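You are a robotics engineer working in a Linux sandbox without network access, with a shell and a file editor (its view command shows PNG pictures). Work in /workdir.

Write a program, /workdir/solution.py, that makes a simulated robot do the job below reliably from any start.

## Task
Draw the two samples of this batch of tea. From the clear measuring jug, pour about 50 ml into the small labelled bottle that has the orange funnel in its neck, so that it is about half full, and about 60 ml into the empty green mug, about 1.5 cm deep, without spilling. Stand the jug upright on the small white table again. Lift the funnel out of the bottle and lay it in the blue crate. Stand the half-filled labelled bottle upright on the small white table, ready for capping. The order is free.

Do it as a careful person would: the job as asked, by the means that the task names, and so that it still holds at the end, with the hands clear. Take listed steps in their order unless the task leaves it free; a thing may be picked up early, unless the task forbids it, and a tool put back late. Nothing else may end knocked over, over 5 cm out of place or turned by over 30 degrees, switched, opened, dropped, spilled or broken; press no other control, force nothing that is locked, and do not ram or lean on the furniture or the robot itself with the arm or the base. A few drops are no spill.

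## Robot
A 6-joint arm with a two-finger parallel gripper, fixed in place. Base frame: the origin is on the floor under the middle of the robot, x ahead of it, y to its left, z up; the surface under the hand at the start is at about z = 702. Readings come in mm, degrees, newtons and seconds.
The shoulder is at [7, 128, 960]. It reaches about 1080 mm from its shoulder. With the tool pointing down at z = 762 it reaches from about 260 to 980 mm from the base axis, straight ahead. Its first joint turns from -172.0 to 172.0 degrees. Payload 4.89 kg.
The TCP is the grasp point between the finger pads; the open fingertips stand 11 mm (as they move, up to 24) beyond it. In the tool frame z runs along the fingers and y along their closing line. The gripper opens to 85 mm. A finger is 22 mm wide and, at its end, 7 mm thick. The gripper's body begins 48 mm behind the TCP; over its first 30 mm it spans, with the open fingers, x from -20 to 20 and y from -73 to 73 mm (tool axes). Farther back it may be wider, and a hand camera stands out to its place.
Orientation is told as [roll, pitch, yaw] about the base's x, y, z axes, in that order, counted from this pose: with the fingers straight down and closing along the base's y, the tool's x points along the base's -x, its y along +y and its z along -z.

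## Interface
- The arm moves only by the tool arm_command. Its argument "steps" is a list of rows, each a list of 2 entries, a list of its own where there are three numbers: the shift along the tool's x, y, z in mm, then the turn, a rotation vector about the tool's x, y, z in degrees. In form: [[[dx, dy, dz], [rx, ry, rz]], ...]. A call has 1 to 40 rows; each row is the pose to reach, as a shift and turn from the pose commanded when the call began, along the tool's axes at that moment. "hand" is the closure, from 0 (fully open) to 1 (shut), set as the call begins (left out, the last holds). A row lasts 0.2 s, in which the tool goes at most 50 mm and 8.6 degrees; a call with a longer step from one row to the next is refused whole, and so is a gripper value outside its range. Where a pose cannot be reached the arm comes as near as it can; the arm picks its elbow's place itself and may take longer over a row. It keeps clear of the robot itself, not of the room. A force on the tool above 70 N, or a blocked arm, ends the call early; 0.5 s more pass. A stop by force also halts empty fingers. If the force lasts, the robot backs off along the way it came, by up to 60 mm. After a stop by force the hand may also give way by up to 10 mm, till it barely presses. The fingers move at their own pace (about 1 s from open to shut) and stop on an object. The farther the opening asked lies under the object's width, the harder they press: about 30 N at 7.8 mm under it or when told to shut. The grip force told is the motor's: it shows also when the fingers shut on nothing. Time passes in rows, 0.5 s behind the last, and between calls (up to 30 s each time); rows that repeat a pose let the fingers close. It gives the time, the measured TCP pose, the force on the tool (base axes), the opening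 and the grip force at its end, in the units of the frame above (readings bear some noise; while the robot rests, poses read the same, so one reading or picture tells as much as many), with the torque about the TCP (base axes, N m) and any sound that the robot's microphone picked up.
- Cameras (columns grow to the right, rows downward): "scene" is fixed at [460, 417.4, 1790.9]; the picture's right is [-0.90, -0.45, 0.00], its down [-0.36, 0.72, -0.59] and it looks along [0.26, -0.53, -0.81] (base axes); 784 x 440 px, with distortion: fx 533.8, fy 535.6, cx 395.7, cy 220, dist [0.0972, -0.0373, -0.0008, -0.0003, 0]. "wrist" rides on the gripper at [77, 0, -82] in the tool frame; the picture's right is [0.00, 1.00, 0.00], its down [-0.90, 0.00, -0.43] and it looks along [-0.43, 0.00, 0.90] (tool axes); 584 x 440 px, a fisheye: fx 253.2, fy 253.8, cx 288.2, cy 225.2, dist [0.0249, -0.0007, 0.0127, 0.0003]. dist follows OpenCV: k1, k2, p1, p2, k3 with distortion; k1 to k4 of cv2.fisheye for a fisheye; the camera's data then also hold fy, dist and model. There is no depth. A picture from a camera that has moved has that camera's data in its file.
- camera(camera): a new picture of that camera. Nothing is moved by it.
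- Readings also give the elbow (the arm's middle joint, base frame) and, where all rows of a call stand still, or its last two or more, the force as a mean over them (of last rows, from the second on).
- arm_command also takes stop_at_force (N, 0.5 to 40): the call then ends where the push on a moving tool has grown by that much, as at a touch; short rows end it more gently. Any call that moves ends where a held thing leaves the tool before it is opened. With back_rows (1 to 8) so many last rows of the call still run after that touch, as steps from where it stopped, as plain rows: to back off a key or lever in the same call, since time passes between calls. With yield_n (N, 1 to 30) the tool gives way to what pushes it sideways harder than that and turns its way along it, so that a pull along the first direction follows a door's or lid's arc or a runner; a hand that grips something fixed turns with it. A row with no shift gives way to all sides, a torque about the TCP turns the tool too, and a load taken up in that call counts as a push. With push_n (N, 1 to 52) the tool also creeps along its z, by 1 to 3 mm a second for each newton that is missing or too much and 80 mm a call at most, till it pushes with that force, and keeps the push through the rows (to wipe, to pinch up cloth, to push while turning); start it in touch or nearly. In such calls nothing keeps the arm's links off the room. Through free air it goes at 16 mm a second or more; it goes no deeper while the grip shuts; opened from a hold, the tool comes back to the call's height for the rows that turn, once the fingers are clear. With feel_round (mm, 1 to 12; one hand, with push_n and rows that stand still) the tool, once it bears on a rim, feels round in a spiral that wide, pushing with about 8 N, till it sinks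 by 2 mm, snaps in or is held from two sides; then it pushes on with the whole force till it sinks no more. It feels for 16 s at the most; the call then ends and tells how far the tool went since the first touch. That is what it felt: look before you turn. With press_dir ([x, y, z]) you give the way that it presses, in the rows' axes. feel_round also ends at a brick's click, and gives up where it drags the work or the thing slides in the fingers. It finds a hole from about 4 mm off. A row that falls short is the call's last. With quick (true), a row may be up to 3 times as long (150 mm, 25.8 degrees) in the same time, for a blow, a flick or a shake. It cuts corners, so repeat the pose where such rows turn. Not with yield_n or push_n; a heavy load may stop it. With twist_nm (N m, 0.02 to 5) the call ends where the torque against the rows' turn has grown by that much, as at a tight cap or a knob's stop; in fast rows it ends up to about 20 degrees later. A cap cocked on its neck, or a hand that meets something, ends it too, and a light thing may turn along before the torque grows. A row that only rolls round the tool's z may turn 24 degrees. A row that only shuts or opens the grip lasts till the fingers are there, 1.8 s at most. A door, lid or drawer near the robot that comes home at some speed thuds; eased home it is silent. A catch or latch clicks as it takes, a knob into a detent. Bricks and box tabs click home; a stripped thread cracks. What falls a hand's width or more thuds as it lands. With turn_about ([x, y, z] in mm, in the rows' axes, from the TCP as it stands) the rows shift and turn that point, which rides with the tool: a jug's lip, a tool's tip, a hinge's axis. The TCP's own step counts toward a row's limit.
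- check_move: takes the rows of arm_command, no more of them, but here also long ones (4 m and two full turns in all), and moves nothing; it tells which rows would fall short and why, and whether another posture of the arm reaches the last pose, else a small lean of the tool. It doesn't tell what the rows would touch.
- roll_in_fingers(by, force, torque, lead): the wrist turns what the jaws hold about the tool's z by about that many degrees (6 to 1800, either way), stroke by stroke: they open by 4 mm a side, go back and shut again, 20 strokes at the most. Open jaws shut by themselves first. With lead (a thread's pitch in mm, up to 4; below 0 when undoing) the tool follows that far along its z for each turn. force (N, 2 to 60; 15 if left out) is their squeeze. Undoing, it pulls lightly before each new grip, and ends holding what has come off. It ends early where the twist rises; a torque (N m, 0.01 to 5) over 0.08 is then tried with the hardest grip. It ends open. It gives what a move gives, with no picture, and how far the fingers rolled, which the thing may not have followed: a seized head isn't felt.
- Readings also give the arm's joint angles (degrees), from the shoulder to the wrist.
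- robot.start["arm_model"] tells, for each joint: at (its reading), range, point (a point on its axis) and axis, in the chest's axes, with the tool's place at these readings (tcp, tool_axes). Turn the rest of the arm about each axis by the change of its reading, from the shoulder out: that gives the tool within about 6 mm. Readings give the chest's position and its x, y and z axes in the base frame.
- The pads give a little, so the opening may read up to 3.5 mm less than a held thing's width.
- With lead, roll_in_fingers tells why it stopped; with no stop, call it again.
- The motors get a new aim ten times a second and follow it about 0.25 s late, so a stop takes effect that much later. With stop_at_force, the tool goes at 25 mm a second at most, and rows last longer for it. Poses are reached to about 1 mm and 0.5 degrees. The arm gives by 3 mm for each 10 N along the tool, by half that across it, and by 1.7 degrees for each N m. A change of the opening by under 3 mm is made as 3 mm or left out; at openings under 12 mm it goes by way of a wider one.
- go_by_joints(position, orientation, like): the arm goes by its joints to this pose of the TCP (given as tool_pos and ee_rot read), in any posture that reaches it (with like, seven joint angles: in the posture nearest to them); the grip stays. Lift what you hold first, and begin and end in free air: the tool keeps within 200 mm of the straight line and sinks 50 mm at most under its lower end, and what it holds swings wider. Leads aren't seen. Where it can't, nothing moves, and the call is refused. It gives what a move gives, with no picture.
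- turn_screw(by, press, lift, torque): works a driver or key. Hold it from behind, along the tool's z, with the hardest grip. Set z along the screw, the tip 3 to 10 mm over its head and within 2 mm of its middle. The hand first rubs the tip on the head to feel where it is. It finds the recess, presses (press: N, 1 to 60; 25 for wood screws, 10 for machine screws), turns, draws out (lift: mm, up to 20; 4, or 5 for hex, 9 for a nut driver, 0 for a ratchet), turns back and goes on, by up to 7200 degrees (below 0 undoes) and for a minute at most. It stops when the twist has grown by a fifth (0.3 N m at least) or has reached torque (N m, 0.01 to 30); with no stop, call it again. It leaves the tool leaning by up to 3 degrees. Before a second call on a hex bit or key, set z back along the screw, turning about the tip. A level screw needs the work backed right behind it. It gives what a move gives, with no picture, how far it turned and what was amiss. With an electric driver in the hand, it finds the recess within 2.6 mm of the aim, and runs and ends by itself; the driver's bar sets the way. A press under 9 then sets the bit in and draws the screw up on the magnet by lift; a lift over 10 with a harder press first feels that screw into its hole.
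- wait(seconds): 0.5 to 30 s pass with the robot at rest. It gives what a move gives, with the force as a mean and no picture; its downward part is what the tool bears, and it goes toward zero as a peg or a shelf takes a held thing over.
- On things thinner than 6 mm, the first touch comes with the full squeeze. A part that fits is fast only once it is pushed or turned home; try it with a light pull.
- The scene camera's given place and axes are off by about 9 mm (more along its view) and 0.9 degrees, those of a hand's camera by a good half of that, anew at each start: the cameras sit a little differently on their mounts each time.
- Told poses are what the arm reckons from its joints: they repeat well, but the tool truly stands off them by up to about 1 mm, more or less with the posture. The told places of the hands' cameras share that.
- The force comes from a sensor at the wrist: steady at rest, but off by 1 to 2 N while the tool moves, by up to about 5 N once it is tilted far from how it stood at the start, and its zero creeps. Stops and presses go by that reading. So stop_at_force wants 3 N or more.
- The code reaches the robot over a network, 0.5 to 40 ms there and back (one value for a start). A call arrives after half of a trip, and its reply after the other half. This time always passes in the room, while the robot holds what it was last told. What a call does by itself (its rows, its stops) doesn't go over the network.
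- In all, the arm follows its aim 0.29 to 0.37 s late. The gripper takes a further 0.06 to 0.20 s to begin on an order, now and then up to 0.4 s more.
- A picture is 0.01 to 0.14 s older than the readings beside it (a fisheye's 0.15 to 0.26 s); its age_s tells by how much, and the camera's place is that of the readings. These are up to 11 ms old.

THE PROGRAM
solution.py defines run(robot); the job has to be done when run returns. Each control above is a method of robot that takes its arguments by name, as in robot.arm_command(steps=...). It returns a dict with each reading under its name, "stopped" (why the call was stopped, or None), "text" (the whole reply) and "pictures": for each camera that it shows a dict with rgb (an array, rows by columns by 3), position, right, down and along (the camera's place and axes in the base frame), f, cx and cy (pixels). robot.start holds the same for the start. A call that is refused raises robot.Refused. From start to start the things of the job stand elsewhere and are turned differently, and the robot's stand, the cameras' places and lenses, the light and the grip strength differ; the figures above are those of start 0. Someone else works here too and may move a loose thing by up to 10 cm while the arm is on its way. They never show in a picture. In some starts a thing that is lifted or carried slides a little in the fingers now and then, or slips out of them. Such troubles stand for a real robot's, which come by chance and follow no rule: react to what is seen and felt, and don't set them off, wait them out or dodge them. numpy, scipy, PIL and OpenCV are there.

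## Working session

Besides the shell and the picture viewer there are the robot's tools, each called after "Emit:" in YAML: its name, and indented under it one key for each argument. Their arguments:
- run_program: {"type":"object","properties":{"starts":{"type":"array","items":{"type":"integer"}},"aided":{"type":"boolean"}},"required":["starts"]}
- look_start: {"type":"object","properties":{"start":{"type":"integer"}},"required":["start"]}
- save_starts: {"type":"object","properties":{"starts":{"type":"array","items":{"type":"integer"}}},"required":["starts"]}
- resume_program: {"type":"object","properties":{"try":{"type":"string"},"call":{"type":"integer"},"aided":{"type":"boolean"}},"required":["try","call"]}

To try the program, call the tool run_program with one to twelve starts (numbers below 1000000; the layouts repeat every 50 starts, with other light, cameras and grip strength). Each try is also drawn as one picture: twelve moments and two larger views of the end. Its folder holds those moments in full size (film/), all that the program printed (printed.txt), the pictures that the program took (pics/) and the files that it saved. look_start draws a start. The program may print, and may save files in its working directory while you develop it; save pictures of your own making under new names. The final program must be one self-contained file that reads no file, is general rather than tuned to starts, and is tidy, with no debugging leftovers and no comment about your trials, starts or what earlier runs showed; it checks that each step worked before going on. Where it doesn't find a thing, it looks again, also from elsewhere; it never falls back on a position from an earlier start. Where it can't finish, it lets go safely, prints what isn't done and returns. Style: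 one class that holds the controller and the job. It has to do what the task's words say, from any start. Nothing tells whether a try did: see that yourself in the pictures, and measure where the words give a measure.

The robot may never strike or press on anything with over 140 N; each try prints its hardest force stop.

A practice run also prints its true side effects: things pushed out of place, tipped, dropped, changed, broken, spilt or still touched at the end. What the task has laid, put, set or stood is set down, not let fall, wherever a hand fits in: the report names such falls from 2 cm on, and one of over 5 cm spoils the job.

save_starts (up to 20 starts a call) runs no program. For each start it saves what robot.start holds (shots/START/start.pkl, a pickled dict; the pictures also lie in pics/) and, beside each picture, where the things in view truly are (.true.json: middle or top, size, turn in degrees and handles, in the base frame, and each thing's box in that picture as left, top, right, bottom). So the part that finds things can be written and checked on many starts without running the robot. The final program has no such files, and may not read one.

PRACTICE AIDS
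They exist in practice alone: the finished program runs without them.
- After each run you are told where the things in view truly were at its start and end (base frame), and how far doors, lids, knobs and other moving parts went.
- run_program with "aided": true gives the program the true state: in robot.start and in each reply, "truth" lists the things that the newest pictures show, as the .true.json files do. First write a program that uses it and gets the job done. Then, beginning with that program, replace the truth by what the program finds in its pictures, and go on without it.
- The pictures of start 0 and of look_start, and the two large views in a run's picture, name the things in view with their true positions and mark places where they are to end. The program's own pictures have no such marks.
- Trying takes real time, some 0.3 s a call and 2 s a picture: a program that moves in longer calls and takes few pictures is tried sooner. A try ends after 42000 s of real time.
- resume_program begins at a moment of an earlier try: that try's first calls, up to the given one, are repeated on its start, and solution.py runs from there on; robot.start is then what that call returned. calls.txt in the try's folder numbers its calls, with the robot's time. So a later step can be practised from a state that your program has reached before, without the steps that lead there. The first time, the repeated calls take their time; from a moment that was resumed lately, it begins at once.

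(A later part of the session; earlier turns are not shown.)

View /tmp/a.png

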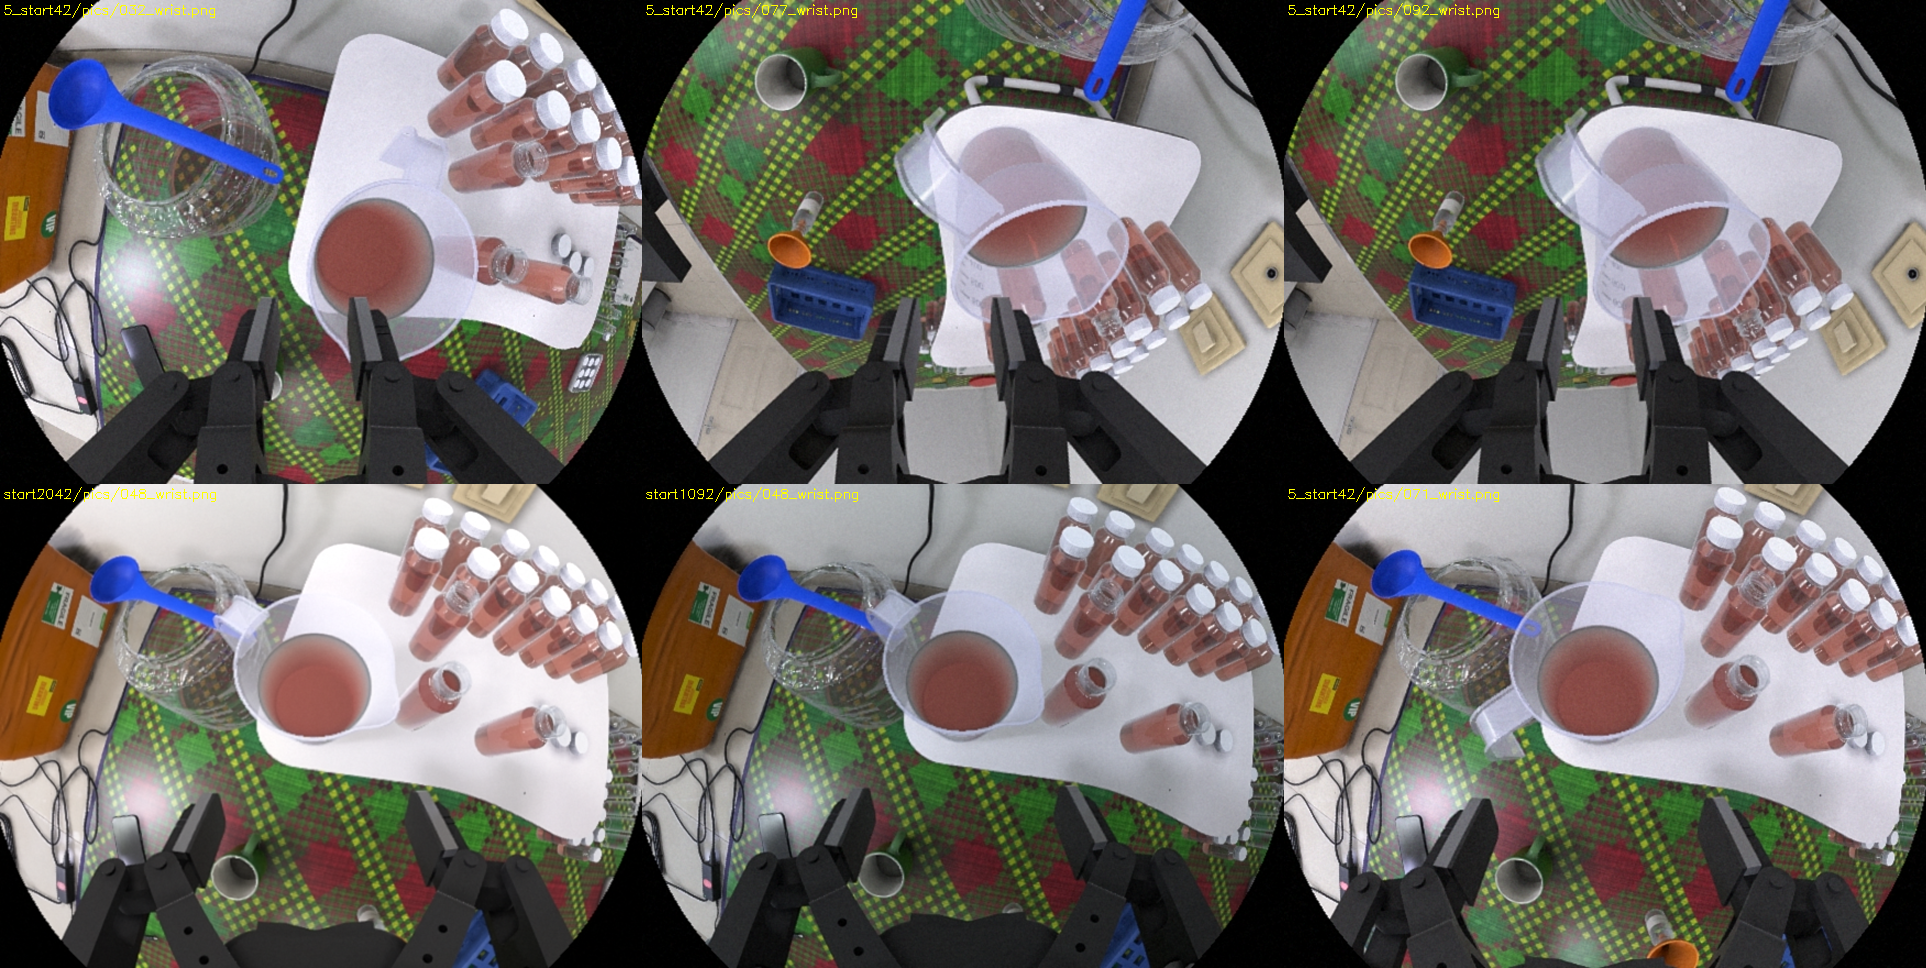

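```bash
cd /workdir && ls && wc -l src/*.py && cat src/c_job.py
```

```text
dev
pics
runs
shots
solution.py
src
start0
  380 src/a_head.py
  263 src/b_find.py
  810 src/c_job.py
 1453 total


# ---------------------------------------------------------------- the job

# Outlines for keeping clear: the hand and wrist in the tool frame, the things about their own feet.
HAND_POINTS = np.array([(x, y, z) for x in (-11, 11) for y, z in ((-50, 12), (50, 12), (-62, -20), (62, -20))]
                       + [(x, y, z) for x in (-20, 20) for y in (-73, -36, 0, 36, 73) for z in (-48, -78)]
                       + [(x, y, -80) for x in (-38, 38) for y in (-25, 0, 25)]
                       + [(x, y, z) for x in (-45, 45) for y in (-50, 0, 50) for z in (-115, -170, -235, -300, -370)]
                       + [(100, y, z) for y in (-25, 25) for z in (-65, -110)], float)
JUG_POINTS = np.vstack([circle(39 + z / 12, count=12) + UP * z for z in (0, 40, 80, 120)]
                       + [(JUG_LIP, 0, JUG_HEIGHT), (-92, 0, 87), (-85, 0, 37)])
BOTTLE_POINTS = np.vstack([circle(radius, count=8) + UP * z for radius, z in BOTTLE_PROFILE])
FUNNEL_POINTS = np.vstack([circle(FUNNEL_RIM, count=8) + UP * FUNNEL_LENGTH, np.zeros(3)])
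PROFILES = {"mug": MUG_PROFILE, "funnel": FUNNEL_PROFILE, "bottle": BOTTLE_PROFILE,
            "fallen funnel": np.array([(40.0, 70.0)])}
ROBOT_GIRTH, TABLE_LOAD_HEIGHT = 170.0, 150.0

# Grips: the lean of the fingers; the jug's lift, and how far it may sag and swing; the TCP's height on the bottle.
JUG_LEAN, JUG_LIFT, JUG_SAG, JUG_SWING = 35.0, 25.0, 8.0, 18.0
BOTTLE_LEAN, BOTTLE_GRIP = 35.0, 66.0
FUNNEL_LEAN, FUNNEL_PINCH = -35.0, (68.5, (69.5, 80.0))         # across its rim: the opening asked, the widths read

# Where to search, as (middle, half size), and from where, as (camera's place, heading, lean).
BENCH_AREA = (np.array([560.0, -130.0]), np.array([380.0, 560.0]))
TABLE_AREA = (np.array([940.0, -50.0]), np.array([240.0, 440.0]))
SURVEY = [((530, -130, 1290), 180, 5), ((500, 40, 1170), 100, 8), ((530, -70, 1170), 25, 8)]
SECOND_SURVEY = [((400, 150, 1120), 60, 10), ((680, 130, 1120), 110, 10), ((450, -330, 1200), 140, 10),
                 ((420, 200, 1200), 180, 10)]
TABLE_SURVEY = [((720, -40, 1330), 20, 32), ((700, 80, 1280), 20, 32), ((720, -180, 1280), 20, 32)]

POUR_TOLERANCE = 7.0


class TeaSampler:
    """The arm's controller and the job. A step that goes wrong raises RuntimeError and can be begun again."""

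    def __init__(self, robot):
        self.robot = robot
        self.read(robot.start)
        self.mount, self.bench = None, BENCH_Z
        self.places = {}                # what stands on the bench: a rim's middle, or a point on the thing's axis
        self.crate = self.table = self.jug = None
        self.held = None                # the thing in the fingers: name, width, and foot and axes in the tool frame
        self.left_at = {}               # where the fingers last let go of each thing, or lost it
        self.volume = None              # tea in the jug
        self.aims = {}                  # tea that is to stay in the jug once a vessel has its sample
        self.lag = 0.0                  # ml by which pours have stayed behind their aim
        self.flaws = []                 # what went wrong for good, told at the end

    # ------------------------------------------------------------ moving

    def read(self, reply):
        self.reply = reply
        axes = Rotation.from_euler("xyz", reply["ee_rot"], degrees=True).as_matrix() @ TOOL_DOWN
        self.pose = np.array(reply["tool_pos"], float), axes
        self.width = float(reply["gripper_width"])

    def rows(self, poses):
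        position, axes = self.pose
        return [[((p - position) @ axes).tolist(), turn_between(axes, r).tolist()] for p, r in poses]

    def can_reach(self, *poses):
        """Whether the arm can go from where it is through these poses."""
        path = [p for a, b in zip((self.pose,) + poses, poses) for p in between(a, b, (1 / 3, 2 / 3, 1))]
        try:
            reply = self.robot.check_move(steps=self.rows(path))
        except self.robot.Refused:
            return False
        return not re.search(r"row \d", str(reply.get("would fall short", "")))

    def follow(self, poses, **options):
        """Runs through the poses, one a row. Gives the reason of a stop, or None."""
        for part in np.array_split(np.arange(len(poses)), -(-len(poses) // 40)):
            self.read(self.robot.arm_command(steps=self.rows([poses[i] for i in part]), **options))
            self.check_hold()
            if self.reply["stopped"]:
                return self.reply["stopped"]
        return None

    def travel(self, poses, **options):
        """Follows the poses and makes sure that the tool arrives."""
        stop = self.follow(poses, **options)
        if not stop and np.linalg.norm(self.pose[0] - poses[-1][0]) > 3:
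            self.rest(0.6)
        if stop or np.linalg.norm(self.pose[0] - poses[-1][0]) > 6:
            raise RuntimeError(f"a move fell short ({stop or 'out of reach'})")

    def move(self, goal, speed=45.0, spin=7.5, **options):
        """Goes straight to the goal; speed and spin are the most that one row takes."""
        self.travel(line(self.pose, goal, speed, spin), **options)

    def route(self, goal):
        """The corners of the lowest way to the goal that keeps clear of the things."""
        ends = [self.pose, goal]
        needed = min(self.room_for(ends), 30) - 2
        for floor in min(self.pose[0][2], goal[0][2]) + np.arange(0, 400, 50):
            corners = [raised(end, max(floor - end[0][2], 0)) for end in ends]
            if self.room_for(between(*corners, np.linspace(0, 1, 21))) >= needed:
                return [corner for corner, end in zip(corners, ends) if corner[0][2] > end[0][2]] + [goal]
        raise RuntimeError("there is no clear way")

    def go(self, goal, **options):
        """Goes to the goal over whatever stands between, gently with something in the fingers."""
        corners = self.route(goal)
        pace = (22, 4) if self.held else (45, 7.5)
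        self.travel([p for a, b in zip([self.pose] + corners, corners) for p in line(a, b, *pace)], **options)

    def choose(self, options, but=()):
        """The first of these lists of poses that has good room and is in reach, else the roomiest, else None."""
        rated = [(min(self.room_for(poses, but), 12.0), poses) for poses in options]
        for room, poses in sorted(rated, key=lambda option: -option[0]):
            if room > 2 and self.can_reach(*self.route(poses[0]), *poses[1:]):
                return poses
        return None

    def touch_down(self, goal, force):
        """Lowers what is held through the goal till it bears."""
        deepest = raised(goal, -10.0)
        count = int(np.linalg.norm(deepest[0] - self.pose[0]) / 1.5) + 1
        self.follow(between(self.pose, deepest, np.arange(1, count + 1) / count), stop_at_force=force)
        if self.pose[0][2] < deepest[0][2] + 1.5:
            raise RuntimeError(f"nothing bears the {self.held.name}")
        if self.holds("jug") and self.pose[0][2] > goal[0][2] + 10:
            raise RuntimeError("the jug bears too early to be level")

    def rest(self, seconds):
        self.read(self.robot.wait(seconds=seconds))
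        self.check_hold()

    # ------------------------------------------------------------ gripping

    def grip(self, opening):
        still = [[[0, 0, 0], [0, 0, 0]]] * (3 + int(abs(opening - self.width) / 17))
        self.read(self.robot.arm_command(steps=still, hand=closure(opening)))

    def take(self, name, opening, widths, foot, axes, points):
        """Closes the fingers on a thing of that outline that stands there, and checks its width."""
        self.grip(opening)
        if not widths[0] < self.width < widths[1]:
            raise RuntimeError(f"the fingers missed the {name}")
        position, tool = self.pose
        self.held = SimpleNamespace(name=name, width=self.width, points=points,
                                    foot=(foot - position) @ tool, axes=tool.T @ axes)

    def holds(self, name):
        return self.held is not None and self.held.name == name

    def check_hold(self):
        if self.held and (self.width < self.held.width - 3 or self.reply["gripper_force"] < 2):
            name, self.held = self.held.name, None
            self.left_at[name] = self.pose[0]
            raise RuntimeError(f"the {name} slipped out of the fingers")

    def release(self, distance=75.0):
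        """Opens the fingers round what they held and draws them back."""
        self.left_at[self.held.name], self.held = self.pose[0], None
        self.grip(min(self.width + 24, 85))
        self.move(drawn_back(self.pose, distance), 20)
        self.grip(85)

    def cargo(self, pose):
        """The outline of the held thing with the tool at that pose."""
        if not self.held:
            return np.zeros((0, 3))
        return pose[0] + (self.held.foot + self.held.points @ self.held.axes.T) @ pose[1].T

    def setting(self, foot, axes):
        """The tool's pose that brings the held thing's foot and axes there."""
        tool = axes @ self.held.axes.T
        return foot - tool @ self.held.foot, tool

    def beside_crate(self, points):
        """How far the points lie outside the crate's outline; below zero within it."""
        return (np.abs((points - self.crate.middle) @ turn([0, 0, self.crate.heading]))[..., :2] - CRATE_HALF).max(-1)

    def room_for(self, poses, but=()):
        """The least gap that the hand and what it holds leave to the things at these poses."""
        points = np.vstack([np.vstack([pose[0] + HAND_POINTS @ pose[1].T, self.cargo(pose)]) for pose in poses])
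        flat, z = points[:, :2], points[:, 2] - self.bench
        beside, before = self.beside_crate(points), self.table.front - 5 - flat[:, 0]
        gaps = {"bench": 2 * z, "crate": np.maximum(beside, z - CRATE_HEIGHT),
                "crate's wall": np.maximum(np.maximum(beside, -beside - CRATE_WALL), z - CRATE_HEIGHT),
                "robot": np.maximum(np.linalg.norm(flat - FIRST_JOINT[:2], axis=1) - ROBOT_GIRTH, z - 350),
                "table": np.maximum(before, z - TABLE_HEIGHT),
                "table's load": np.maximum(before + JUG_RIM * self.holds("jug"), z - TABLE_HEIGHT - TABLE_LOAD_HEIGHT)}
        for name, place in self.places.items():
            radii, heights = PROFILES[name].T[:, :, None]
            gaps[name] = np.maximum(np.linalg.norm(flat - place[:2], axis=1) - radii, z - heights)
        return min(float(gap.min()) for name, gap in gaps.items() if name not in but)

    # ------------------------------------------------------------ looking

    def snap(self, settle=0.5):
        self.rest(settle)
        return self.robot.camera(camera="wrist")["pictures"]["wrist"]

    def look(self, settle=0.5):
        return make_view(self.snap(settle), self.mount, self.width)

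    def look_from_above(self, place, height, slant=0.0, offsets=(100, 160, 40, 220, 280)):
        """A view of the place from so high over it, slanting by that much."""
        headings = arm_heading(place) + np.array(offsets)
        poses = self.choose([camera_pose(place - way(heading) * height * np.tan(np.radians(slant)) + UP * height,
                                         heading, 14 + slant)] for heading in headings)
        if poses is None:
            raise RuntimeError("no view from above is in reach")
        self.go(poses[0])
        return self.look()

    def survey(self):
        """Calibrates the camera on the cloth and finds the mug, the funnel and the crate."""
        pictures = [self.snap()]
        for places in [SURVEY] + [[place] for place in SECOND_SURVEY]:
            for place in places:
                self.move(camera_pose(*place))
                pictures.append(self.snap())
            if self.mount is None:
                self.mount, self.bench = calibrate(pictures) or (None, BENCH_Z)
            if self.mount is None:
                continue
            views = [make_view(picture, self.mount) for picture in pictures]
            rims = {vessel.name: agreed([s for view in views for s in find_rims(view, vessel, self.bench, *BENCH_AREA)])
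                    for vessel in (MUG, FUNNEL)}
            crate = find_crate(views, self.bench, *BENCH_AREA, least=0.5)
            if crate and all(rim is not None for rim in rims.values()):
                self.places, self.crate = rims, crate
                return
        raise RuntimeError("the mug, the funnel and the crate were not all found")

    def survey_table(self):
        for place in TABLE_SURVEY:
            (self.go if self.table else self.move)(camera_pose(*place))
            table = find_table(self.look(), self.bench + TABLE_HEIGHT, *TABLE_AREA)
            if table:
                self.table = table
                return
        raise RuntimeError("the white table was not found")

    def leave_table(self):
        position, axes = self.pose
        self.move((np.array([min(self.table.front - 120, position[0]), position[1], position[2] + 30]), axes))

    # ------------------------------------------------------------ taking the jug

    def over_jug(self, foot, height):
        """A pose that looks down into a jug standing there."""
        heading = arm_heading(foot) + 16
        return camera_pose(foot - way(heading) * 75 + UP * height, heading, JUG_LEAN)

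    def find_jug(self):
        """Searches along the white table, then takes a close look."""
        low, high = self.table.outline.min(0), self.table.outline.max(0)
        posts = [np.array([low[0] + 100, y, self.bench + TABLE_HEIGHT])
                 for y in np.linspace(high[1] - 90, low[1] + 90, 3)]
        for post in ([self.jug.foot] if self.jug else []) + posts:
            self.go(self.over_jug(post, 345))
            tea = find_tea(self.look(), post, 190)
            for height in (270, 285, 262):
                if tea is None:
                    break
                known = at_height(tea, post[2])
                self.move(self.over_jug(known, height))
                view = self.look()
                tea = find_tea(view, known, 120)
                if tea is not None and apart(tea, known) < 25:
                    foot = at_height(tea, post[2])
                    heading = find_spout(view, foot)
                    if heading is not None:
                        self.jug = SimpleNamespace(foot=foot, heading=heading)
                        return
        raise RuntimeError("the jug was not found standing on the white table")

    def handle_pose(self, short=0.0):
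        grip = jug_axes(self.jug.heading) @ (JUG_GRIP - [short, 0, 0])
        return self.jug.foot + grip, tool_axes(self.jug.heading, JUG_LEAN)

    def rim_pinch(self, angle, lean):
        """The fingers across the jug's wall at that angle, leaning in the wall's plane."""
        axes = turn(way(angle + 90) * np.degrees(JUG_TAPER)) @ tool_axes(angle - 90, lean)
< truncated lines 294-533 >
...ried.append(self.pour_heading(vessel, tried))
            poured = self.pour_once(vessel, tried[-1], self.volume - aim)
            self.sight(vessel)
            if poured:
                self.lag += float(np.clip(0.4 * (self.volume - aim), -6, 6))
        print(f"Poured {vessel.sample + aim - self.volume:.0f} ml into the {vessel.name}.")
        if aim - self.volume > 2 * POUR_TOLERANCE:
            self.flaws.append(f"keep to the measure for the {vessel.name}")

    def level_jug(self):
        """Lets a jug that has come down on the edge of its foot turn in the fingers till it stands flat."""
        arc = [self.standing_pose(tilt)[0] for tilt in np.arange(self.least_tilt(), 0, -1.5)]
        if len(arc) > 1:
            self.follow([(self.pose[0] + place - arc[0], self.pose[1]) for place in arc[1:]], stop_at_force=15)

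    def put_jug_back(self):
        if self.holds("jug"):
            self.go(self.porch(130))
            if not self.gauge(self.look()):
                raise RuntimeError("the jug's seat in the fingers is not seen")
            self.move(self.porch(100), 22, 4)
            goal = self.standing_pose(self.least_tilt())
            self.move(raised(goal, JUG_LIFT), 22, 4)
            self.touch_down(goal, 4.0)
            self.level_jug()
            self.release()
        if find_tea(self.look(), self.jug.foot, 30) is None:
            self.find_jug()
        self.leave_table()

    # ------------------------------------------------------------ the funnel

    def funnel_grip(self, rim):
        """The hand before the seated funnel, and across its rim."""
        grips = [(rim - UP, tool_axes(arm_heading(rim) + off, FUNNEL_LEAN))
                 for off in sorted(range(30, 331, 30), key=lambda off: abs(off - 175))]
        return self.choose(([drawn_back(grip, 70), grip] for grip in grips), but=[FUNNEL.name])

    def take_seated_funnel(self):
        """Grips the funnel across its rim and lifts it out of the bottle. False if it isn't seen in the bottle."""
        for height in (230, 330, 230, 280):
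            known = self.places[FUNNEL.name]
            place = best_rim(self.look_from_above(known, height), FUNNEL, self.bench, known)
            if place is None:
                continue
            self.places[FUNNEL.name] = place
            if apart(place, known) > 25:
                continue
            poses = self.funnel_grip(place)
            if poses is None:
                raise RuntimeError("there is no room to grip the funnel")
            self.go(poses[0])
            seen, share = fit_rim(self.look(), FUNNEL, place)
            if share > 0.5 and apart(seen, place) < 5:
                self.move(poses[1], 15)
                self.take(FUNNEL.name, *FUNNEL_PINCH, place - UP * FUNNEL_LENGTH, jug_axes(tool_heading(self.pose)),
                          FUNNEL_POINTS)
                self.move(raised(self.pose, 75), 12)
                self.places["bottle"] = self.places.pop(FUNNEL.name)
                return True
        return False

    def find_fallen_funnel(self):
        """The funnel where it lies, on the bench or in the crate, seen from straight above."""
        for place in SURVEY + SECOND_SURVEY:
            self.go(camera_pose(*place))
            funnel = find_loose_funnel(self.look(), self.bench, *BENCH_AREA)
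            for _ in range(2):
                if funnel:
                    floor = self.bench + CRATE_FLOOR * (self.beside_crate(funnel.middle) < 0)
                    funnel = find_loose_funnel(self.look_from_above(funnel.middle, 260), floor, funnel.middle, 130)
            if funnel and funnel.share > 0.55:
                return funnel
        raise RuntimeError("the funnel was not found")

    def take_fallen_funnel(self):
        """Picks the funnel up by its stem, else across its rim. It stays in the crate if the hand doesn't fit in."""
        funnel = self.find_fallen_funnel()
        if FUNNEL.name in self.places:
            self.places["bottle"] = self.places.pop(FUNNEL.name)
        self.places["fallen funnel"] = funnel.middle
        tip, axes = resting_funnel(funnel.middle, funnel.heading)
        rim = tip + axes[:, 2] * (FUNNEL_LENGTH - 2)
        if funnel.heading is None:
            grips = [(tip - UP * 8, tool_axes(arm_heading(tip) + off, 0)) for off in range(45, 225, 30)]
        else:
            stem = tip - way(funnel.heading) * 12 + UP * 21
            grips = [(stem, tool_axes(funnel.heading + off, 0)) for off in (0, 180, 30, -30, 150, 210)]
            grips += [(rim, tool_axes(funnel.heading + off, lean))
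                      for off, lean in ((0, 0), (180, 0), (0, 30), (180, -30))]
        poses = self.choose(([raised(grip, 110), grip] for grip in grips), but=["fallen funnel", "crate", "bench"])
        if poses is None:
            if self.beside_crate(funnel.middle) < 0:
                return
            raise RuntimeError("there is no room to grip the fallen funnel")
        before, opening, widths = (85, *FUNNEL_PINCH) if poses[1][0] is rim else (45, 0, (5, 35))
        self.go(poses[0], hand=closure(before))
        self.move(poses[1], 10, stop_at_force=10)
        if funnel.heading is not None:                                      # the pads turn the funnel into their line
            axes = turn([0, 0, wrap(2 * (tool_heading(self.pose) - funnel.heading)) / 2]) @ axes
        self.take(FUNNEL.name, opening, widths, tip, axes, FUNNEL_POINTS)
        del self.places["fallen funnel"]
        self.move(raised(self.pose, 110), 15)

    def laying_poses(self):
        """The hand high over the crate, and down in it with the funnel as it will rest."""
        tilt = 180.0 if (self.pose[1] @ self.held.axes)[2, 2] < -0.5 else FUNNEL_LYING
        floor, options = at_height(self.crate.middle, self.bench + CRATE_FLOOR), []
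        for heading in self.crate.heading + np.arange(0, 360, 15):
            position, tool = self.setting(np.zeros(3), jug_axes(heading, -tilt))
            points = self.cargo((position, tool))
            under = at_height((points.max(0) + points.min(0)) / 2, points[:, 2].min())
            for ahead in (0, 12, 24):
                goal = position - under + floor + way(heading) * ahead, tool
                room = min(self.room_for([goal], but=["crate", "bench"]), 12)
                swivel = abs(tool_heading(goal) - tool_heading(self.pose))
                options.append((room - ahead / 12 - swivel / 90, [raised(goal, 190), goal]))
        options.sort(key=lambda option: -option[0])
        poses = self.choose((poses for _, poses in options), but=["crate", "bench"])
        if poses is None:
            raise RuntimeError("the crate is out of reach")
        return poses

    def lay_funnel(self):
        """Lays the held funnel on the floor of the crate."""
        for _ in range(3):
            self.go(self.laying_poses()[0])
            view = self.look()
            view.clear[orangeness(view) > 0.3] = 0
            known, crate = self.crate, find_crate([view], self.bench, self.crate.middle, 130, least=0.25)
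            if crate is None:
                self.move(raised(self.pose, 120), 22)
                crate = find_crate([self.look()], self.bench, known.middle, 130, least=0.25)
            self.crate = crate or known
            if crate and apart(crate.middle, known.middle) < 15 and abs(wrap(2 * (crate.heading - known.heading))) < 20:
                break
        else:
            raise RuntimeError("the crate was not found under the hand")
        over, goal = self.laying_poses()
        self.go(over)
        self.move(raised(goal, 20), 22)
        self.touch_down(goal, 3.0)
        self.release(35)
        self.move(over, 25)

    def clear_funnel(self):
        if not self.held and not (FUNNEL.name in self.places and self.take_seated_funnel()):
            self.take_fallen_funnel()
        if self.held:
            self.lay_funnel()
        funnel = find_loose_funnel(self.look(), self.bench + CRATE_FLOOR, self.crate.middle, 140)
        if not funnel or self.beside_crate(funnel.middle) > -CRATE_WALL:
            raise RuntimeError("the funnel is not seen in the crate")

    # ------------------------------------------------------------ the bottle

    def sight_bottle(self, offsets):
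        """The foot of the bottle on the bench, looked for from one side after another."""
        known = at_height(self.places["bottle"], self.bench)
        for first in range(len(offsets)):
            foot = find_bottle(self.look_from_above(known, 330, 15, offsets[first:] + offsets[:first]), known, 125)
            if foot is not None:
                self.places["bottle"] = foot
                return foot
        raise RuntimeError("the bottle was not found standing on the bench")

    def bottle_grip(self, foot, offset):
        """The hand before the bottle, and round it; turned about that far from the arm's plane if there is room."""
        grips = [(foot + UP * BOTTLE_GRIP, tool_axes(arm_heading(foot) + off, lean)) for lean in (BOTTLE_LEAN, 20)
                 for off in sorted(range(30, 331, 15), key=lambda off: abs(off - offset))]
        return self.choose(([drawn_back(grip, 90), grip] for grip in grips), but=["bottle"])

    def take_bottle(self):
        offsets = [60, 120, 180, 30]
        for _ in range(4):
            foot = self.sight_bottle(offsets)
            poses = self.bottle_grip(foot, offsets[0])
            if poses is None:
                raise RuntimeError("there is no room to grip the bottle")
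            self.go(poses[0], hand=closure(70))
            seen = find_bottle(self.look(), foot, 12)
            if seen is not None and apart(seen, foot) < 8:
                self.move((seen + UP * BOTTLE_GRIP, poses[1][1]), 15)
                self.take("bottle", 32, (34, 43), seen, jug_axes(tool_heading(self.pose)), BOTTLE_POINTS)
                self.move(raised(self.pose, 30), 8)
                del self.places["bottle"]
                return
            offsets = offsets[1:] + offsets[:1]
        raise RuntimeError("the bottle does not stand where it was seen")

    def stand_bottle(self):
        """Stands the bottle on the roomiest spot near the front of the white table."""
        if not self.held and ("bottle" in self.places or self.left_at["bottle"][0] < self.table.front):
            self.places.setdefault("bottle", self.left_at.get("bottle"))
            self.survey_table()
            self.take_bottle()
        if self.held:
            spot = self.table.places[np.argmax(np.minimum(self.table.room, 55) - self.table.places[:, 0] / 20)]
            spot = spot + [7, 0, 0]                                         # the edge deserves the wider berth
            heading = arm_heading(spot) + 20
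            goal = self.setting(spot, jug_axes(heading))
            self.go(raised((goal[0] - way(heading) * (spot[0] - self.table.front + 110), goal[1]), 42))
            self.move(raised(goal, 42), 22)
            self.touch_down(goal, 3.0)
            self.release()
        foot = at_height(self.left_at["bottle"], self.bench + TABLE_HEIGHT)
        for back in (45, 20, 90):
            heading = arm_heading(foot) + 20
            self.go(camera_pose(foot - way(heading) * back + UP * 250, heading, BOTTLE_LEAN))
            if sample_stands(self.look(), foot):
                self.leave_table()
                return
        raise RuntimeError("the bottle is not seen standing on the white table")

    # ------------------------------------------------------------ the whole job

    def recover(self):
        """Brings the hand back into free air, and takes a held jug out of its pouring tilt."""
        if not self.held:
            self.grip(min(self.width + 24, 85))
            self.follow(line(self.pose, raised(drawn_back(self.pose, 75), 20), 15, 5))
            self.grip(85)
            return
        position, axes = self.pose
        goal = raised(self.pose, 30)
        if self.holds("jug"):
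            foot, tipped = position + axes @ self.held.foot, axes @ self.held.axes
            lip = foot + tipped @ [JUG_LIP, 0, JUG_HEIGHT]
            lip[2] = max(lip[2] + 10, self.carry_height())
            goal = self.lip_pose(lip, bearing(tipped[:, 1]) - 90, self.least_tilt())
        self.follow(line(self.pose, goal, 15, 5))
        if self.pose[0][0] > self.table.front - 120:
            self.leave_table()
        if self.holds("jug"):
            self.gauge(self.look())

    def set_down(self):
        """Puts what is still held on a free part of the bench."""
        if not self.held:
            return
        position, axes = self.pose
        height = position[2] - self.cargo(self.pose)[:, 2].min()
        spots = [np.array([x, y, self.bench + height]) for x in range(350, 700, 50) for y in range(-350, 250, 50)]
        spots.sort(key=lambda spot: apart(spot, position))
        poses = self.choose(([raised((spot, axes), 22), (spot, axes)] for spot in spots), but=["bench"])
        if poses is None:
            raise RuntimeError(f"there is no free place for the {self.held.name}")
        self.go(poses[0])
        self.touch_down(poses[1], 4.0)
        self.release()

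    def attempt(self, step, *arguments):
        """Runs a step, and again after a mishap. True once it is done."""
        for tries in range(5):
            try:
                if tries:
                    self.recover()
                step(*arguments)
                return True
            except (RuntimeError, ValueError, self.robot.Refused) as mishap:
                print(f"Trouble: {mishap}.")
        return False

    def work(self, steps):
        """Does the steps in their order. Gives those that are left when one can't be done."""
        while steps and self.attempt(*steps[0][1:]):
            steps = steps[1:]
        if steps:
            self.attempt(self.recover)
        return steps

    def run(self):
        pouring = [("find the things on the bench", self.survey), ("find the white table", self.survey_table),
                   ("pour the mug's sample", self.pour, MUG), ("pour the bottle's sample", self.pour, FUNNEL)]
        jug = [("stand the jug on the white table", self.put_jug_back)]
        tidying = [("lay the funnel in the crate", self.clear_funnel),
                   ("stand the bottle on the white table", self.stand_bottle)]
        pouring = self.work(pouring)
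        if self.holds("jug") or not pouring:
            jug = self.work(jug)
        if not pouring and not self.held:
            tidying = self.work(tidying)
        if len(tidying) == 2 and "bottle" in self.places and not self.held:
            tidying = self.work(tidying[::-1])                  # the bottle may be in the way of a fallen funnel
        self.attempt(self.set_down)
        left = self.flaws + [step[0] for step in pouring + jug + tidying]
        print("Not done: " + "; ".join(left) + "." if left else "The job is done.")


def run(robot):
    TeaSampler(robot).run()
```

```bash
cd /workdir && sed -n 290,420p src/c_job.py
```

```text
        foot, heading = self.jug.foot, self.jug.heading
        crowd = bearing(self.table.outline.mean(0) - foot[:2])
        wanted = (arm_heading(foot) + 198 - crowd) % 360 - (heading + 180 - crowd) % 360
        firsts = [heading + side * off for side in (-1, 1) for off in range(50, 135, 4)]
        for by in wanted / (np.ceil(abs(wanted) / 105) + np.array([0, 1, 2, 4])):
            angles = [first + by * np.r_[0, eased(abs(by) / 5)] for first in firsts]
            arcs = [[self.rim_pinch(angle, lean) for angle in arc] for arc in angles for lean in (0, 20, -20)
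                    if min(abs(wrap(arc - crowd))) > 45 and min(abs(wrap(arc - 90 - arm_heading(foot)))) > 12]
            arcs.sort(key=lambda arc: max(apart(drawn_back(pose, WRIST_LENGTH)[0], FIRST_JOINT) for pose in arc))
            for arc in arcs[:2]:
                way_in, way_out = self.way_off(arc[0])[::-1], self.way_off(arc[-1])
                if self.can_reach(*way_in, arc[0], arc[len(arc) // 2], arc[-1], *way_out):
                    return arc
        raise RuntimeError("the jug's rim is out of reach")

    def turn_jug(self):
        """Turns the jug on its foot by one stroke, unless it has been moved since it was seen."""
        arc = self.turning_stroke()
        for pose in self.way_off(arc[0])[::-1]:
            self.move(pose, hand=closure(30))
        seen = find_tea(self.look(), self.jug.foot, 120)
        if seen is None or apart(seen, self.jug.foot) < 6:
            self.move(arc[0], 12)
            self.grip(0)
            self.travel(arc[1:])
            self.grip(30)
            for pose in self.way_off(self.pose):
                self.move(pose, 20)
        self.grip(85)

    def take_jug(self):
        for _ in range(8):
            self.find_jug()
            ready = drawn_back(self.handle_pose(9), 65)
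            faces_arm = 0 < wrap(self.jug.heading - arm_heading(ready[0])) < 45
            if not (faces_arm and self.can_reach(ready, self.handle_pose())):
                self.turn_jug()
                continue
            self.move(ready, hand=closure(48))
            tea = find_tea(self.look(), self.jug.foot, 30)
            if tea is not None and apart(tea, self.jug.foot) < 5:
                break
            self.move(raised(self.pose, 40), hand=0.0)
        else:
            raise RuntimeError("the jug's handle could not be brought in reach")
        self.move(self.handle_pose(9), 15)
        self.grip(29)
        self.move(self.handle_pose(), 3)
        self.jug.foot = self.jug.foot + way(self.jug.heading) * 2
        self.take("jug", 0, (18, 27), self.jug.foot, jug_axes(self.jug.heading), JUG_POINTS)
        self.lift_jug()
        self.move(self.porch(100), 22)
        self.jug.foot[0] += np.clip(self.table.front + 75 - self.jug.foot[0], 0, 25)     # to go back well off the edge
        self.check_seat(self.look())

    def lift_jug(self):
        """Lifts the gripped jug a little, and stands it down again if it has not come along with the hand."""
        gripped = self.pose
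        self.move(raised(gripped, JUG_LIFT), 6)
        self.gauge(self.look())
        if self.has_slid():
            self.follow(between(self.pose, gripped, np.linspace(0, 1, 17)[1:]), stop_at_force=10)
            self.release()
            raise RuntimeError("the jug slid in the fingers as it was lifted")

    def standing_pose(self, tilt):
        """The tool's pose that stands the held jug in its place, on the front edge of its foot if it is tilted."""
        edge, axes = np.array([JUG_FRONT[2, 0], 0, 0]), jug_axes(self.jug.heading, tilt)
        return self.setting(self.jug.foot + (jug_axes(self.jug.heading) - axes) @ edge, axes)

    def porch(self, gap):
        """The held jug so far off the table's front, a little higher than its top."""
        position, axes = self.standing_pose(self.least_tilt())
        back = (self.jug.foot[0] - self.table.front + gap) / way(self.jug.heading)[0]
        return position - way(self.jug.heading) * back + UP * JUG_LIFT, axes

    def swing(self):
        """How far the jug has tipped forward in the fingers since it was gripped."""
        return turn_between(tool_axes(0, JUG_LEAN).T, self.held.axes)[1]

    def least_tilt(self):
        """The part of the jug's swing that the wrist is not to make up for."""
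        return max(self.swing() - JUG_SWING - 2, 0.0)

    def has_slid(self):
        sag = -(self.held.foot @ self.held.axes)[2] - JUG_GRIP[2]
        return sag > JUG_SAG or abs(self.swing()) > JUG_SWING

    def gauge(self, view):
        """Takes from the picture how the jug sits in the hand. Gives the jug as seen, or None."""
        position, axes = self.pose
        jug = find_held_jug(view, position, position + axes @ self.held.foot, axes @ self.held.axes)
        if jug:
            self.held.foot, self.held.axes = (jug.foot - position) @ axes, axes.T @ jug.axes
        return jug

    def check_seat(self, view):
        """Gauges the jug and makes sure that it still sits well enough to be carried on."""
        jug = self.gauge(view)
        if self.has_slid():
            raise RuntimeError("the jug has slid in the fingers")
        return jug

    # ------------------------------------------------------------ pouring

    def lip_pose(self, lip, heading, tilt=0.0):
        """The tool's pose that brings the held jug's lip there."""
        axes = jug_axes(heading, tilt)
        return self.setting(lip - axes @ [JUG_LIP, 0, JUG_HEIGHT], axes)

    def carry_height(self):
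        """Height of the lip at which the upright jug passes over the funnel."""
        return self.bench + FUNNEL_PROFILE[0, 1] + JUG_HEIGHT + 30

    def pour_path(self, vessel, heading, tilts, extra=0.0):
        """Poses that keep the lip over the vessel, as low as each tilt allows."""
        lip = self.places[vessel.name] - way(heading) * vessel.back
        fall = 27 if lip[0] < self.table.front - 55 else 45         # the camera has to pass over the table's edge
        heights = [max(lip_height(vessel.profile, tilt, vessel.back), vessel.profile[0, 1] + fall) for tilt in tilts]
        return [self.lip_pose(at_height(lip, self.bench + z), heading, tilt)
                for z, tilt in zip(np.add(heights, extra), tilts)]

    def way_in(self, vessel, heading, tilt):
        """From upright, high over the vessel, down to that tilt and a little over the pouring height."""
        shares = np.r_[0, eased(max(tilt / 3, 8))]
        top = self.carry_height() - lip_height(vessel.profile, 0, vessel.back) - self.bench
        return self.pour_path(vessel, heading, shares * tilt, (1 - shares) * top + shares * 8)

    def pour_heading(self, vessel, tried=()):
        """The heading to pour toward: in reach, with room for the jug and the hand, and unlike those tried."""
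        first, last = brim_tilt(self.volume) - 7, pour_tilt(self.volume, vessel.sample + self.lag)
```

```bash
cd /workdir && sed -n 420,540p src/c_job.py
```

```text
        first, last = brim_tilt(self.volume) - 7, pour_tilt(self.volume, vessel.sample + self.lag)
        options = []
        for off in range(25, 340, 10):
            heading = arm_heading(self.places[vessel.name]) + off
            path = self.way_in(vessel, heading, first) + self.pour_path(vessel, heading, np.linspace(first, last, 3))
            room = self.room_for(path, but=[vessel.name])
            alike = sum(abs(wrap(heading - other)) < 35 for other in tried)
            if room > 4:
                options.append((min(room, 35) - abs(off - 55) / 10 - 20 * alike, heading, path))
        for _, heading, path in sorted(options, key=lambda option: -option[0]):
            if self.can_reach(path[0], path[-3], path[-1]):
                return heading
        raise RuntimeError(f"there is no room to pour into the {vessel.name}")

    def side_looks(self, vessel):
        """Views of the upright jug beside the vessel, close by and from farther off, from one side after another."""
        headings = arm_heading(self.places[vessel.name]) + np.array([55, 105, 25, 155])
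        for heading in sorted(headings, key=lambda heading: abs(heading - 20 - tool_heading(self.pose))):
            for ahead, slope in ((80, 0.66), (-5, 0.95)):
                place = self.places[vessel.name]
                lip = at_height(place + way(heading) * ahead, self.carry_height())
                poses = [self.lip_pose(lip + way(heading + side) * slope * (lip[2] + 88 - place[2]), heading)
                         for side in (-90, 90)]
                for pose in sorted(poses, key=lambda pose: apart(pose[0], self.pose[0])):
                    if self.choose([[pose]]):
                        self.go(pose)
                        yield self.look(1.2)

    def take_in(self, view):
        """Notes the tea and the vessels that a side look shows. Gives the names of those that need no second look."""
        jug, settled = self.check_seat(view), set()
        if jug and jug.volume:
            self.volume = jug.volume
            settled.add("tea")
        body = self.cargo(self.pose)[:-2]
        hide(view, body + 0.05 * (body - body.mean(0)))
        for vessel in (MUG, FUNNEL):
            place = best_rim(view, vessel, self.bench, self.places[vessel.name])
            if place is not None:
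                if apart(place, self.places[vessel.name]) < 15:
                    settled.add(vessel.name)
                self.places[vessel.name] = place
        return settled

    def sight(self, *vessels):
        """Measures the tea in the held jug and finds these vessels anew."""
        settled = set()
        for vessel in vessels:
            views = self.side_looks(vessel)
            while not {"tea", vessel.name} <= settled:
                view = next(views, None)
                if view is None:
                    self.put_jug_back()
                    self.places = {}
                    raise RuntimeError(f"the {vessel.name} and the tea did not both show with the jug in hand")
                settled |= self.take_in(view)

    def ready_to_pour(self, vessel, tilt):
        """Whether the jug has kept to that tilt, and the vessel's rim shows in its place through the clear wall."""
        view = self.look(0.7)
        jug = self.check_seat(view)
        if jug is None or abs(np.degrees(np.arccos(jug.axes[2, 2])) - tilt) > 5.5:
            return False
        hide(view, tea_shore(jug.foot, jug.axes, level_depth(self.volume), np.arange(0.0, 360.0, 5.0)))
        seen, share = fit_rim(view, vessel, self.places[vessel.name], (8, 4, 2))
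        if share < 0.65 or apart(seen, self.places[vessel.name]) > 10:
            return False
        self.places[vessel.name] = seen
        return True

    def pour_once(self, vessel, heading, amount):
        """One brisk pour, as a trickle would run down the jug's wall. False if it was not safe to begin."""
        first = brim_tilt(self.volume) - 7
        way_in = self.way_in(vessel, heading, first)
        self.go(way_in[0])
        self.travel(way_in[1:])
        ready = self.ready_to_pour(vessel, first)
        if ready:
            last = pour_tilt(self.volume, amount + self.lag)
            forth = np.linspace(first, last, int(np.ceil((last - first) / 4)) + 1)[1:]
            back = np.linspace(last, first - 2, int(np.ceil((last - first + 2) / 7.5)) + 1)[1:]
            self.travel(self.pour_path(vessel, heading, np.r_[first, first, forth, [last] * 6, back]))
            self.rest(1.0)
        way_out = self.way_in(vessel, heading, first - 2)[::-1]
        self.travel(line(self.pose, way_out[0], 22, 5) + way_out[1:])
        return ready

    def pour(self, vessel):
        """Pours till the jug has lost the vessel's sample."""
        if self.holds("jug") and self.has_slid():
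            self.put_jug_back()
        if not self.places:
            self.survey()
        if not self.holds("jug"):
            self.take_jug()
        self.sight(vessel, FUNNEL if vessel is MUG else MUG)
        aim, tried = self.aims.setdefault(vessel.name, self.volume - vessel.sample), []
        while self.volume - aim > POUR_TOLERANCE:
            if len(tried) == 4:
                raise RuntimeError(f"too little tea went into the {vessel.name}")
            tried.append(self.pour_heading(vessel, tried))
            poured = self.pour_once(vessel, tried[-1], self.volume - aim)
            self.sight(vessel)
            if poured:
                self.lag += float(np.clip(0.4 * (self.volume - aim), -6, 6))
        print(f"Poured {vessel.sample + aim - self.volume:.0f} ml into the {vessel.name}.")
        if aim - self.volume > 2 * POUR_TOLERANCE:
            self.flaws.append(f"keep to the measure for the {vessel.name}")

    def level_jug(self):
        """Lets a jug that has come down on the edge of its foot turn in the fingers till it stands flat."""
        arc = [self.standing_pose(tilt)[0] for tilt in np.arange(self.least_tilt(), 0, -1.5)]
        if len(arc) > 1:
            self.follow([(self.pose[0] + place - arc[0], self.pose[1]) for place in arc[1:]], stop_at_force=15)

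    def put_jug_back(self):
        if self.holds("jug"):
            self.go(self.porch(130))
            if not self.gauge(self.look()):
                raise RuntimeError("the jug's seat in the fingers is not seen")
            self.move(self.porch(100), 22, 4)
```

```bash
cd /workdir && sed -n 272,292p src/c_job.py; grep -n "def find_tea" -A40 src/b_find.py; cat dev/build.sh; cat dev/dbg.py; ls runs | tail -20
```

```text
        raise RuntimeError("the jug was not found standing on the white table")

    def handle_pose(self, short=0.0):
        grip = jug_axes(self.jug.heading) @ (JUG_GRIP - [short, 0, 0])
        return self.jug.foot + grip, tool_axes(self.jug.heading, JUG_LEAN)

    def rim_pinch(self, angle, lean):
        """The fingers across the jug's wall at that angle, leaning in the wall's plane."""
        axes = turn(way(angle + 90) * np.degrees(JUG_TAPER)) @ tool_axes(angle - 90, lean)
        return self.jug.foot + way(angle) * (JUG_RIM - 2.5) + UP * (JUG_HEIGHT - 6), axes

    def way_off(self, pinch):
        """From a pinch up over the rim, and on toward the robot, where the hand can swing round."""
        position, axes = drawn_back(pinch, 55)
        return (position, axes), (position - way(arm_heading(position)) * 90, axes)

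    def turning_stroke(self):
        """The longest pinch in reach that brings the handle round, away from the other things on the table."""
        foot, heading = self.jug.foot, self.jug.heading
        crowd = bearing(self.table.outline.mean(0) - foot[:2])
        wanted = (arm_heading(foot) + 198 - crowd) % 360 - (heading + 180 - crowd) % 360
100:def find_tea(view, centre, half):
101-    """The middle of the tea's surface in the upright jug, whose foot is near the centre and at its height."""
102-    dark, level = -paleness(view), np.eye(3)
103-    image = 0.5 * redness(view) - lightness(view)
104-    best = (0.7, None)
105-    for depth in (30, 55, 80, 105):
106-        for _, guess in find_discs(view, image, centre[2] + depth, JUG_BORE + JUG_TAPER * depth, centre, half, count=2):
107-            x, share = fit_curve(
108-                view, dark, lambda x: tea_shore(at_height(x, centre[2]), level, x[2], np.arange(0.0, 360.0, 4.0)),
109-                [guess[0], guess[1], depth], (8, 4, 2),
110-                usable=lambda points: in_sight(view, project(view, points))
111-                & through_mouth(view, points, at_height(points.mean(0), centre[2]), level))
112-            inner = project(view, at_height(x, centre[2] + x[2]) + circle(0.6 * JUG_BORE))
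113-            red, shallow = np.percentile(sample(redness(view), inner), 30) > 0.2, x[2] < 35 and share > 0.9
114-            if share > best[0] and 4 < x[2] < JUG_HEIGHT - 5 and (red or shallow):
115-                best = (share, at_height(x, centre[2] + x[2]))
116-    return best[1]
117-
118-
119-def find_spout(view, foot):
120-    """The heading of the standing jug's spout, from the strip of the handle opposite it."""
121-    image, pale, headings = tint(view), paleness(view), np.arange(0.0, 360.0, 0.5)
122-    strip = foot - way(headings)[:, None] * JUG_HANDLE[:, :1] + UP * JUG_HANDLE[:, 1:]
123-    around = project(view, strip)
124-    brightness = sample(pale, around)
125-    table = np.median(sample(image, around)[brightness >= np.percentile(brightness, 70)])
126-
127-    def tone(side):
128-        return np.maximum(sample(image, project(view, strip + way(headings + 90)[:, None] * side)), table)
129-
130-    score = np.minimum(tone(9) - tone(15), tone(-9) - tone(-15)).clip(-0.01, 0.02).mean(1)
131-    off = wrap(headings - headings[score.argmax()])
132-    if score.max() < max(0.004, 1.3 * score[np.abs(off) > 15].max()):
133-        return None
134-    peak = np.maximum(score - 0.6 * score.max(), 0) * (np.abs(off) < 8)
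135-    return headings[score.argmax()] + np.average(off, weights=peak)
136-
137-
138-def fit_jug_rim(view, foot, axes, reaches):
139-    """The share of the jug's rim that fits near this foot and these axes, with the foot and axes that it gives."""
140-    top = foot + axes[:, 2] * JUG_HEIGHT
#!/bin/bash
# builds solution.py from src, with optional dev files appended
cd /workdir; cat src/a_head.py src/b_find.py src/c_job.py "$@" > solution.py; python3 -c "import ast;ast.parse(open('solution.py').read())"; date


import inspect, traceback
np.set_printoptions(precision=1, suppress=True, linewidth=200)
_S = [None]; _LOG = open('log.txt', 'w')
def note(*items):
    print(_S[0].reply['clock'] if _S[0] else '', *[np.round(i, 1) if isinstance(i, (float, np.ndarray, np.floating)) else i for i in items], flush=True, file=_LOG)
def _wrap(name, after):
    f = getattr(TeaSampler, name)
    def g(self, *a, **k):
        _S[0] = self
        r = f(self, *a, **k); after(self, r, *a); return r
    setattr(TeaSampler, name, g)
def _wrapf(name, after):
    f = globals()[name]
    def g(*a, **k):
        r = f(*a, **k); after(r, inspect.stack()[1].function, *a); return r
    globals()[name] = g
_wrap('survey', lambda s, r: note('survey', s.mount, s.bench, s.places['mug'][:2], s.places['funnel'][:2], s.crate.middle[:2], s.crate.heading))
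_wrap('find_jug', lambda s, r: note('jug', s.jug.foot, s.jug.heading))
_wrap('take', lambda s, r, n, *a: note('take', n, s.width, float(s.reply['gripper_force'])))
_wrap('touch_down', lambda s, r, g, f: note('down', s.held.name, s.pose[0][:2], s.pose[0][2] - g[0][2], 'w', s.width))
_wrap('take_in', lambda s, r, v: note('  look', sorted(r)))
_wrap('sight', lambda s, r, v, *o: note('sight', v.name, s.volume, s.places['mug'][:2], s.places['funnel'][:2]))
_wrap('pour_once', lambda s, r, v, h, a: note('pour', v.name, r, 'head', h, 'amount', a, 'lag', s.lag))
def _h(r, c, view, grip, foot, axes):
    if r is None: note('  held None')
    else:
        d = ((r.foot + r.axes[:, 2] * 120) - (foot + axes[:, 2] * 120)) @ axes; a = turn_between(axes, r.axes)
        if np.abs(d).max() > 2.5 or np.abs(a).max() > 1.2 or r.volume is None: note('  held', d, a, r.volume)
_wrapf('find_held_jug', _h)
_wrapf('fit_rim', lambda r, c, view, v, g, *a: c != 'find_rims' and note('  rim', v.name, (r[0] - g)[:2], int(100 * r[1])))
_wrapf('find_bottle', lambda r, c, *a: note('  bottle', c, r))
_wrapf('find_crate', lambda r, c, *a: c != 'survey' and note('  crate', *((r.middle[:2], r.heading) if r else [None])))
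_wrapf('find_loose_funnel', lambda r, c, *a: note('  loose', *((r.middle[:2], r.heading, 100 * r.share) if r else [None])))
_rc = TeaSampler.recover
def _rc2(self):
    note('recover', self.pose[0], self.width, str(self.reply['stopped'])); _rc(self)
TeaSampler.recover = _rc2
_fo = TeaSampler.follow
def _fo2(self, poses, **o):
    try: return _fo(self, poses, **o)
    finally:
        e = np.linalg.norm(self.pose[0] - poses[-1][0]); a = np.linalg.norm(turn_between(self.pose[1], poses[-1][1]))
        if (e > 4 or a > 2 or self.reply['stopped']) and 'stop_at_force' not in o: note('  off', self.pose[0] - poses[-1][0], a, str(self.reply['stopped']), [f.function for f in inspect.stack()[2:5]])
TeaSampler.follow = _fo2
_wrapf('sample_stands', lambda r, c, *a: note('  stands', r))
_wrap('laying_poses', lambda s, r: note('  lay', tool_heading(r[1]) - s.crate.heading, s.room_for([r[1]], but=['crate', 'bench'])))
def _fin(s, r):
    if not s.held: s.go(camera_pose((450, -100, 1420), 20, 15)); s.look()
_wrap('run', _fin)
_wrapf('find_tea', lambda r, c, *a: note('  tea', inspect.stack()[2].function, r))
_wrap('turning_stroke', lambda s, r: note('  stroke', bearing(r[0][0] - s.jug.foot) % 360, bearing(r[-1][0] - s.jug.foot) % 360, np.degrees(np.arcsin(r[0][1][2, 0]))))
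043_start6824
043_start6929
043_start7033
043_start7138
044_start40
044_start41
044_start42
044_start43
044_start44
044_start45
044_start46
044_start47
044_start48
044_start49
045_start1092
045_start2042
045_start42
045_start8005
045_start8017
045_start8025
```

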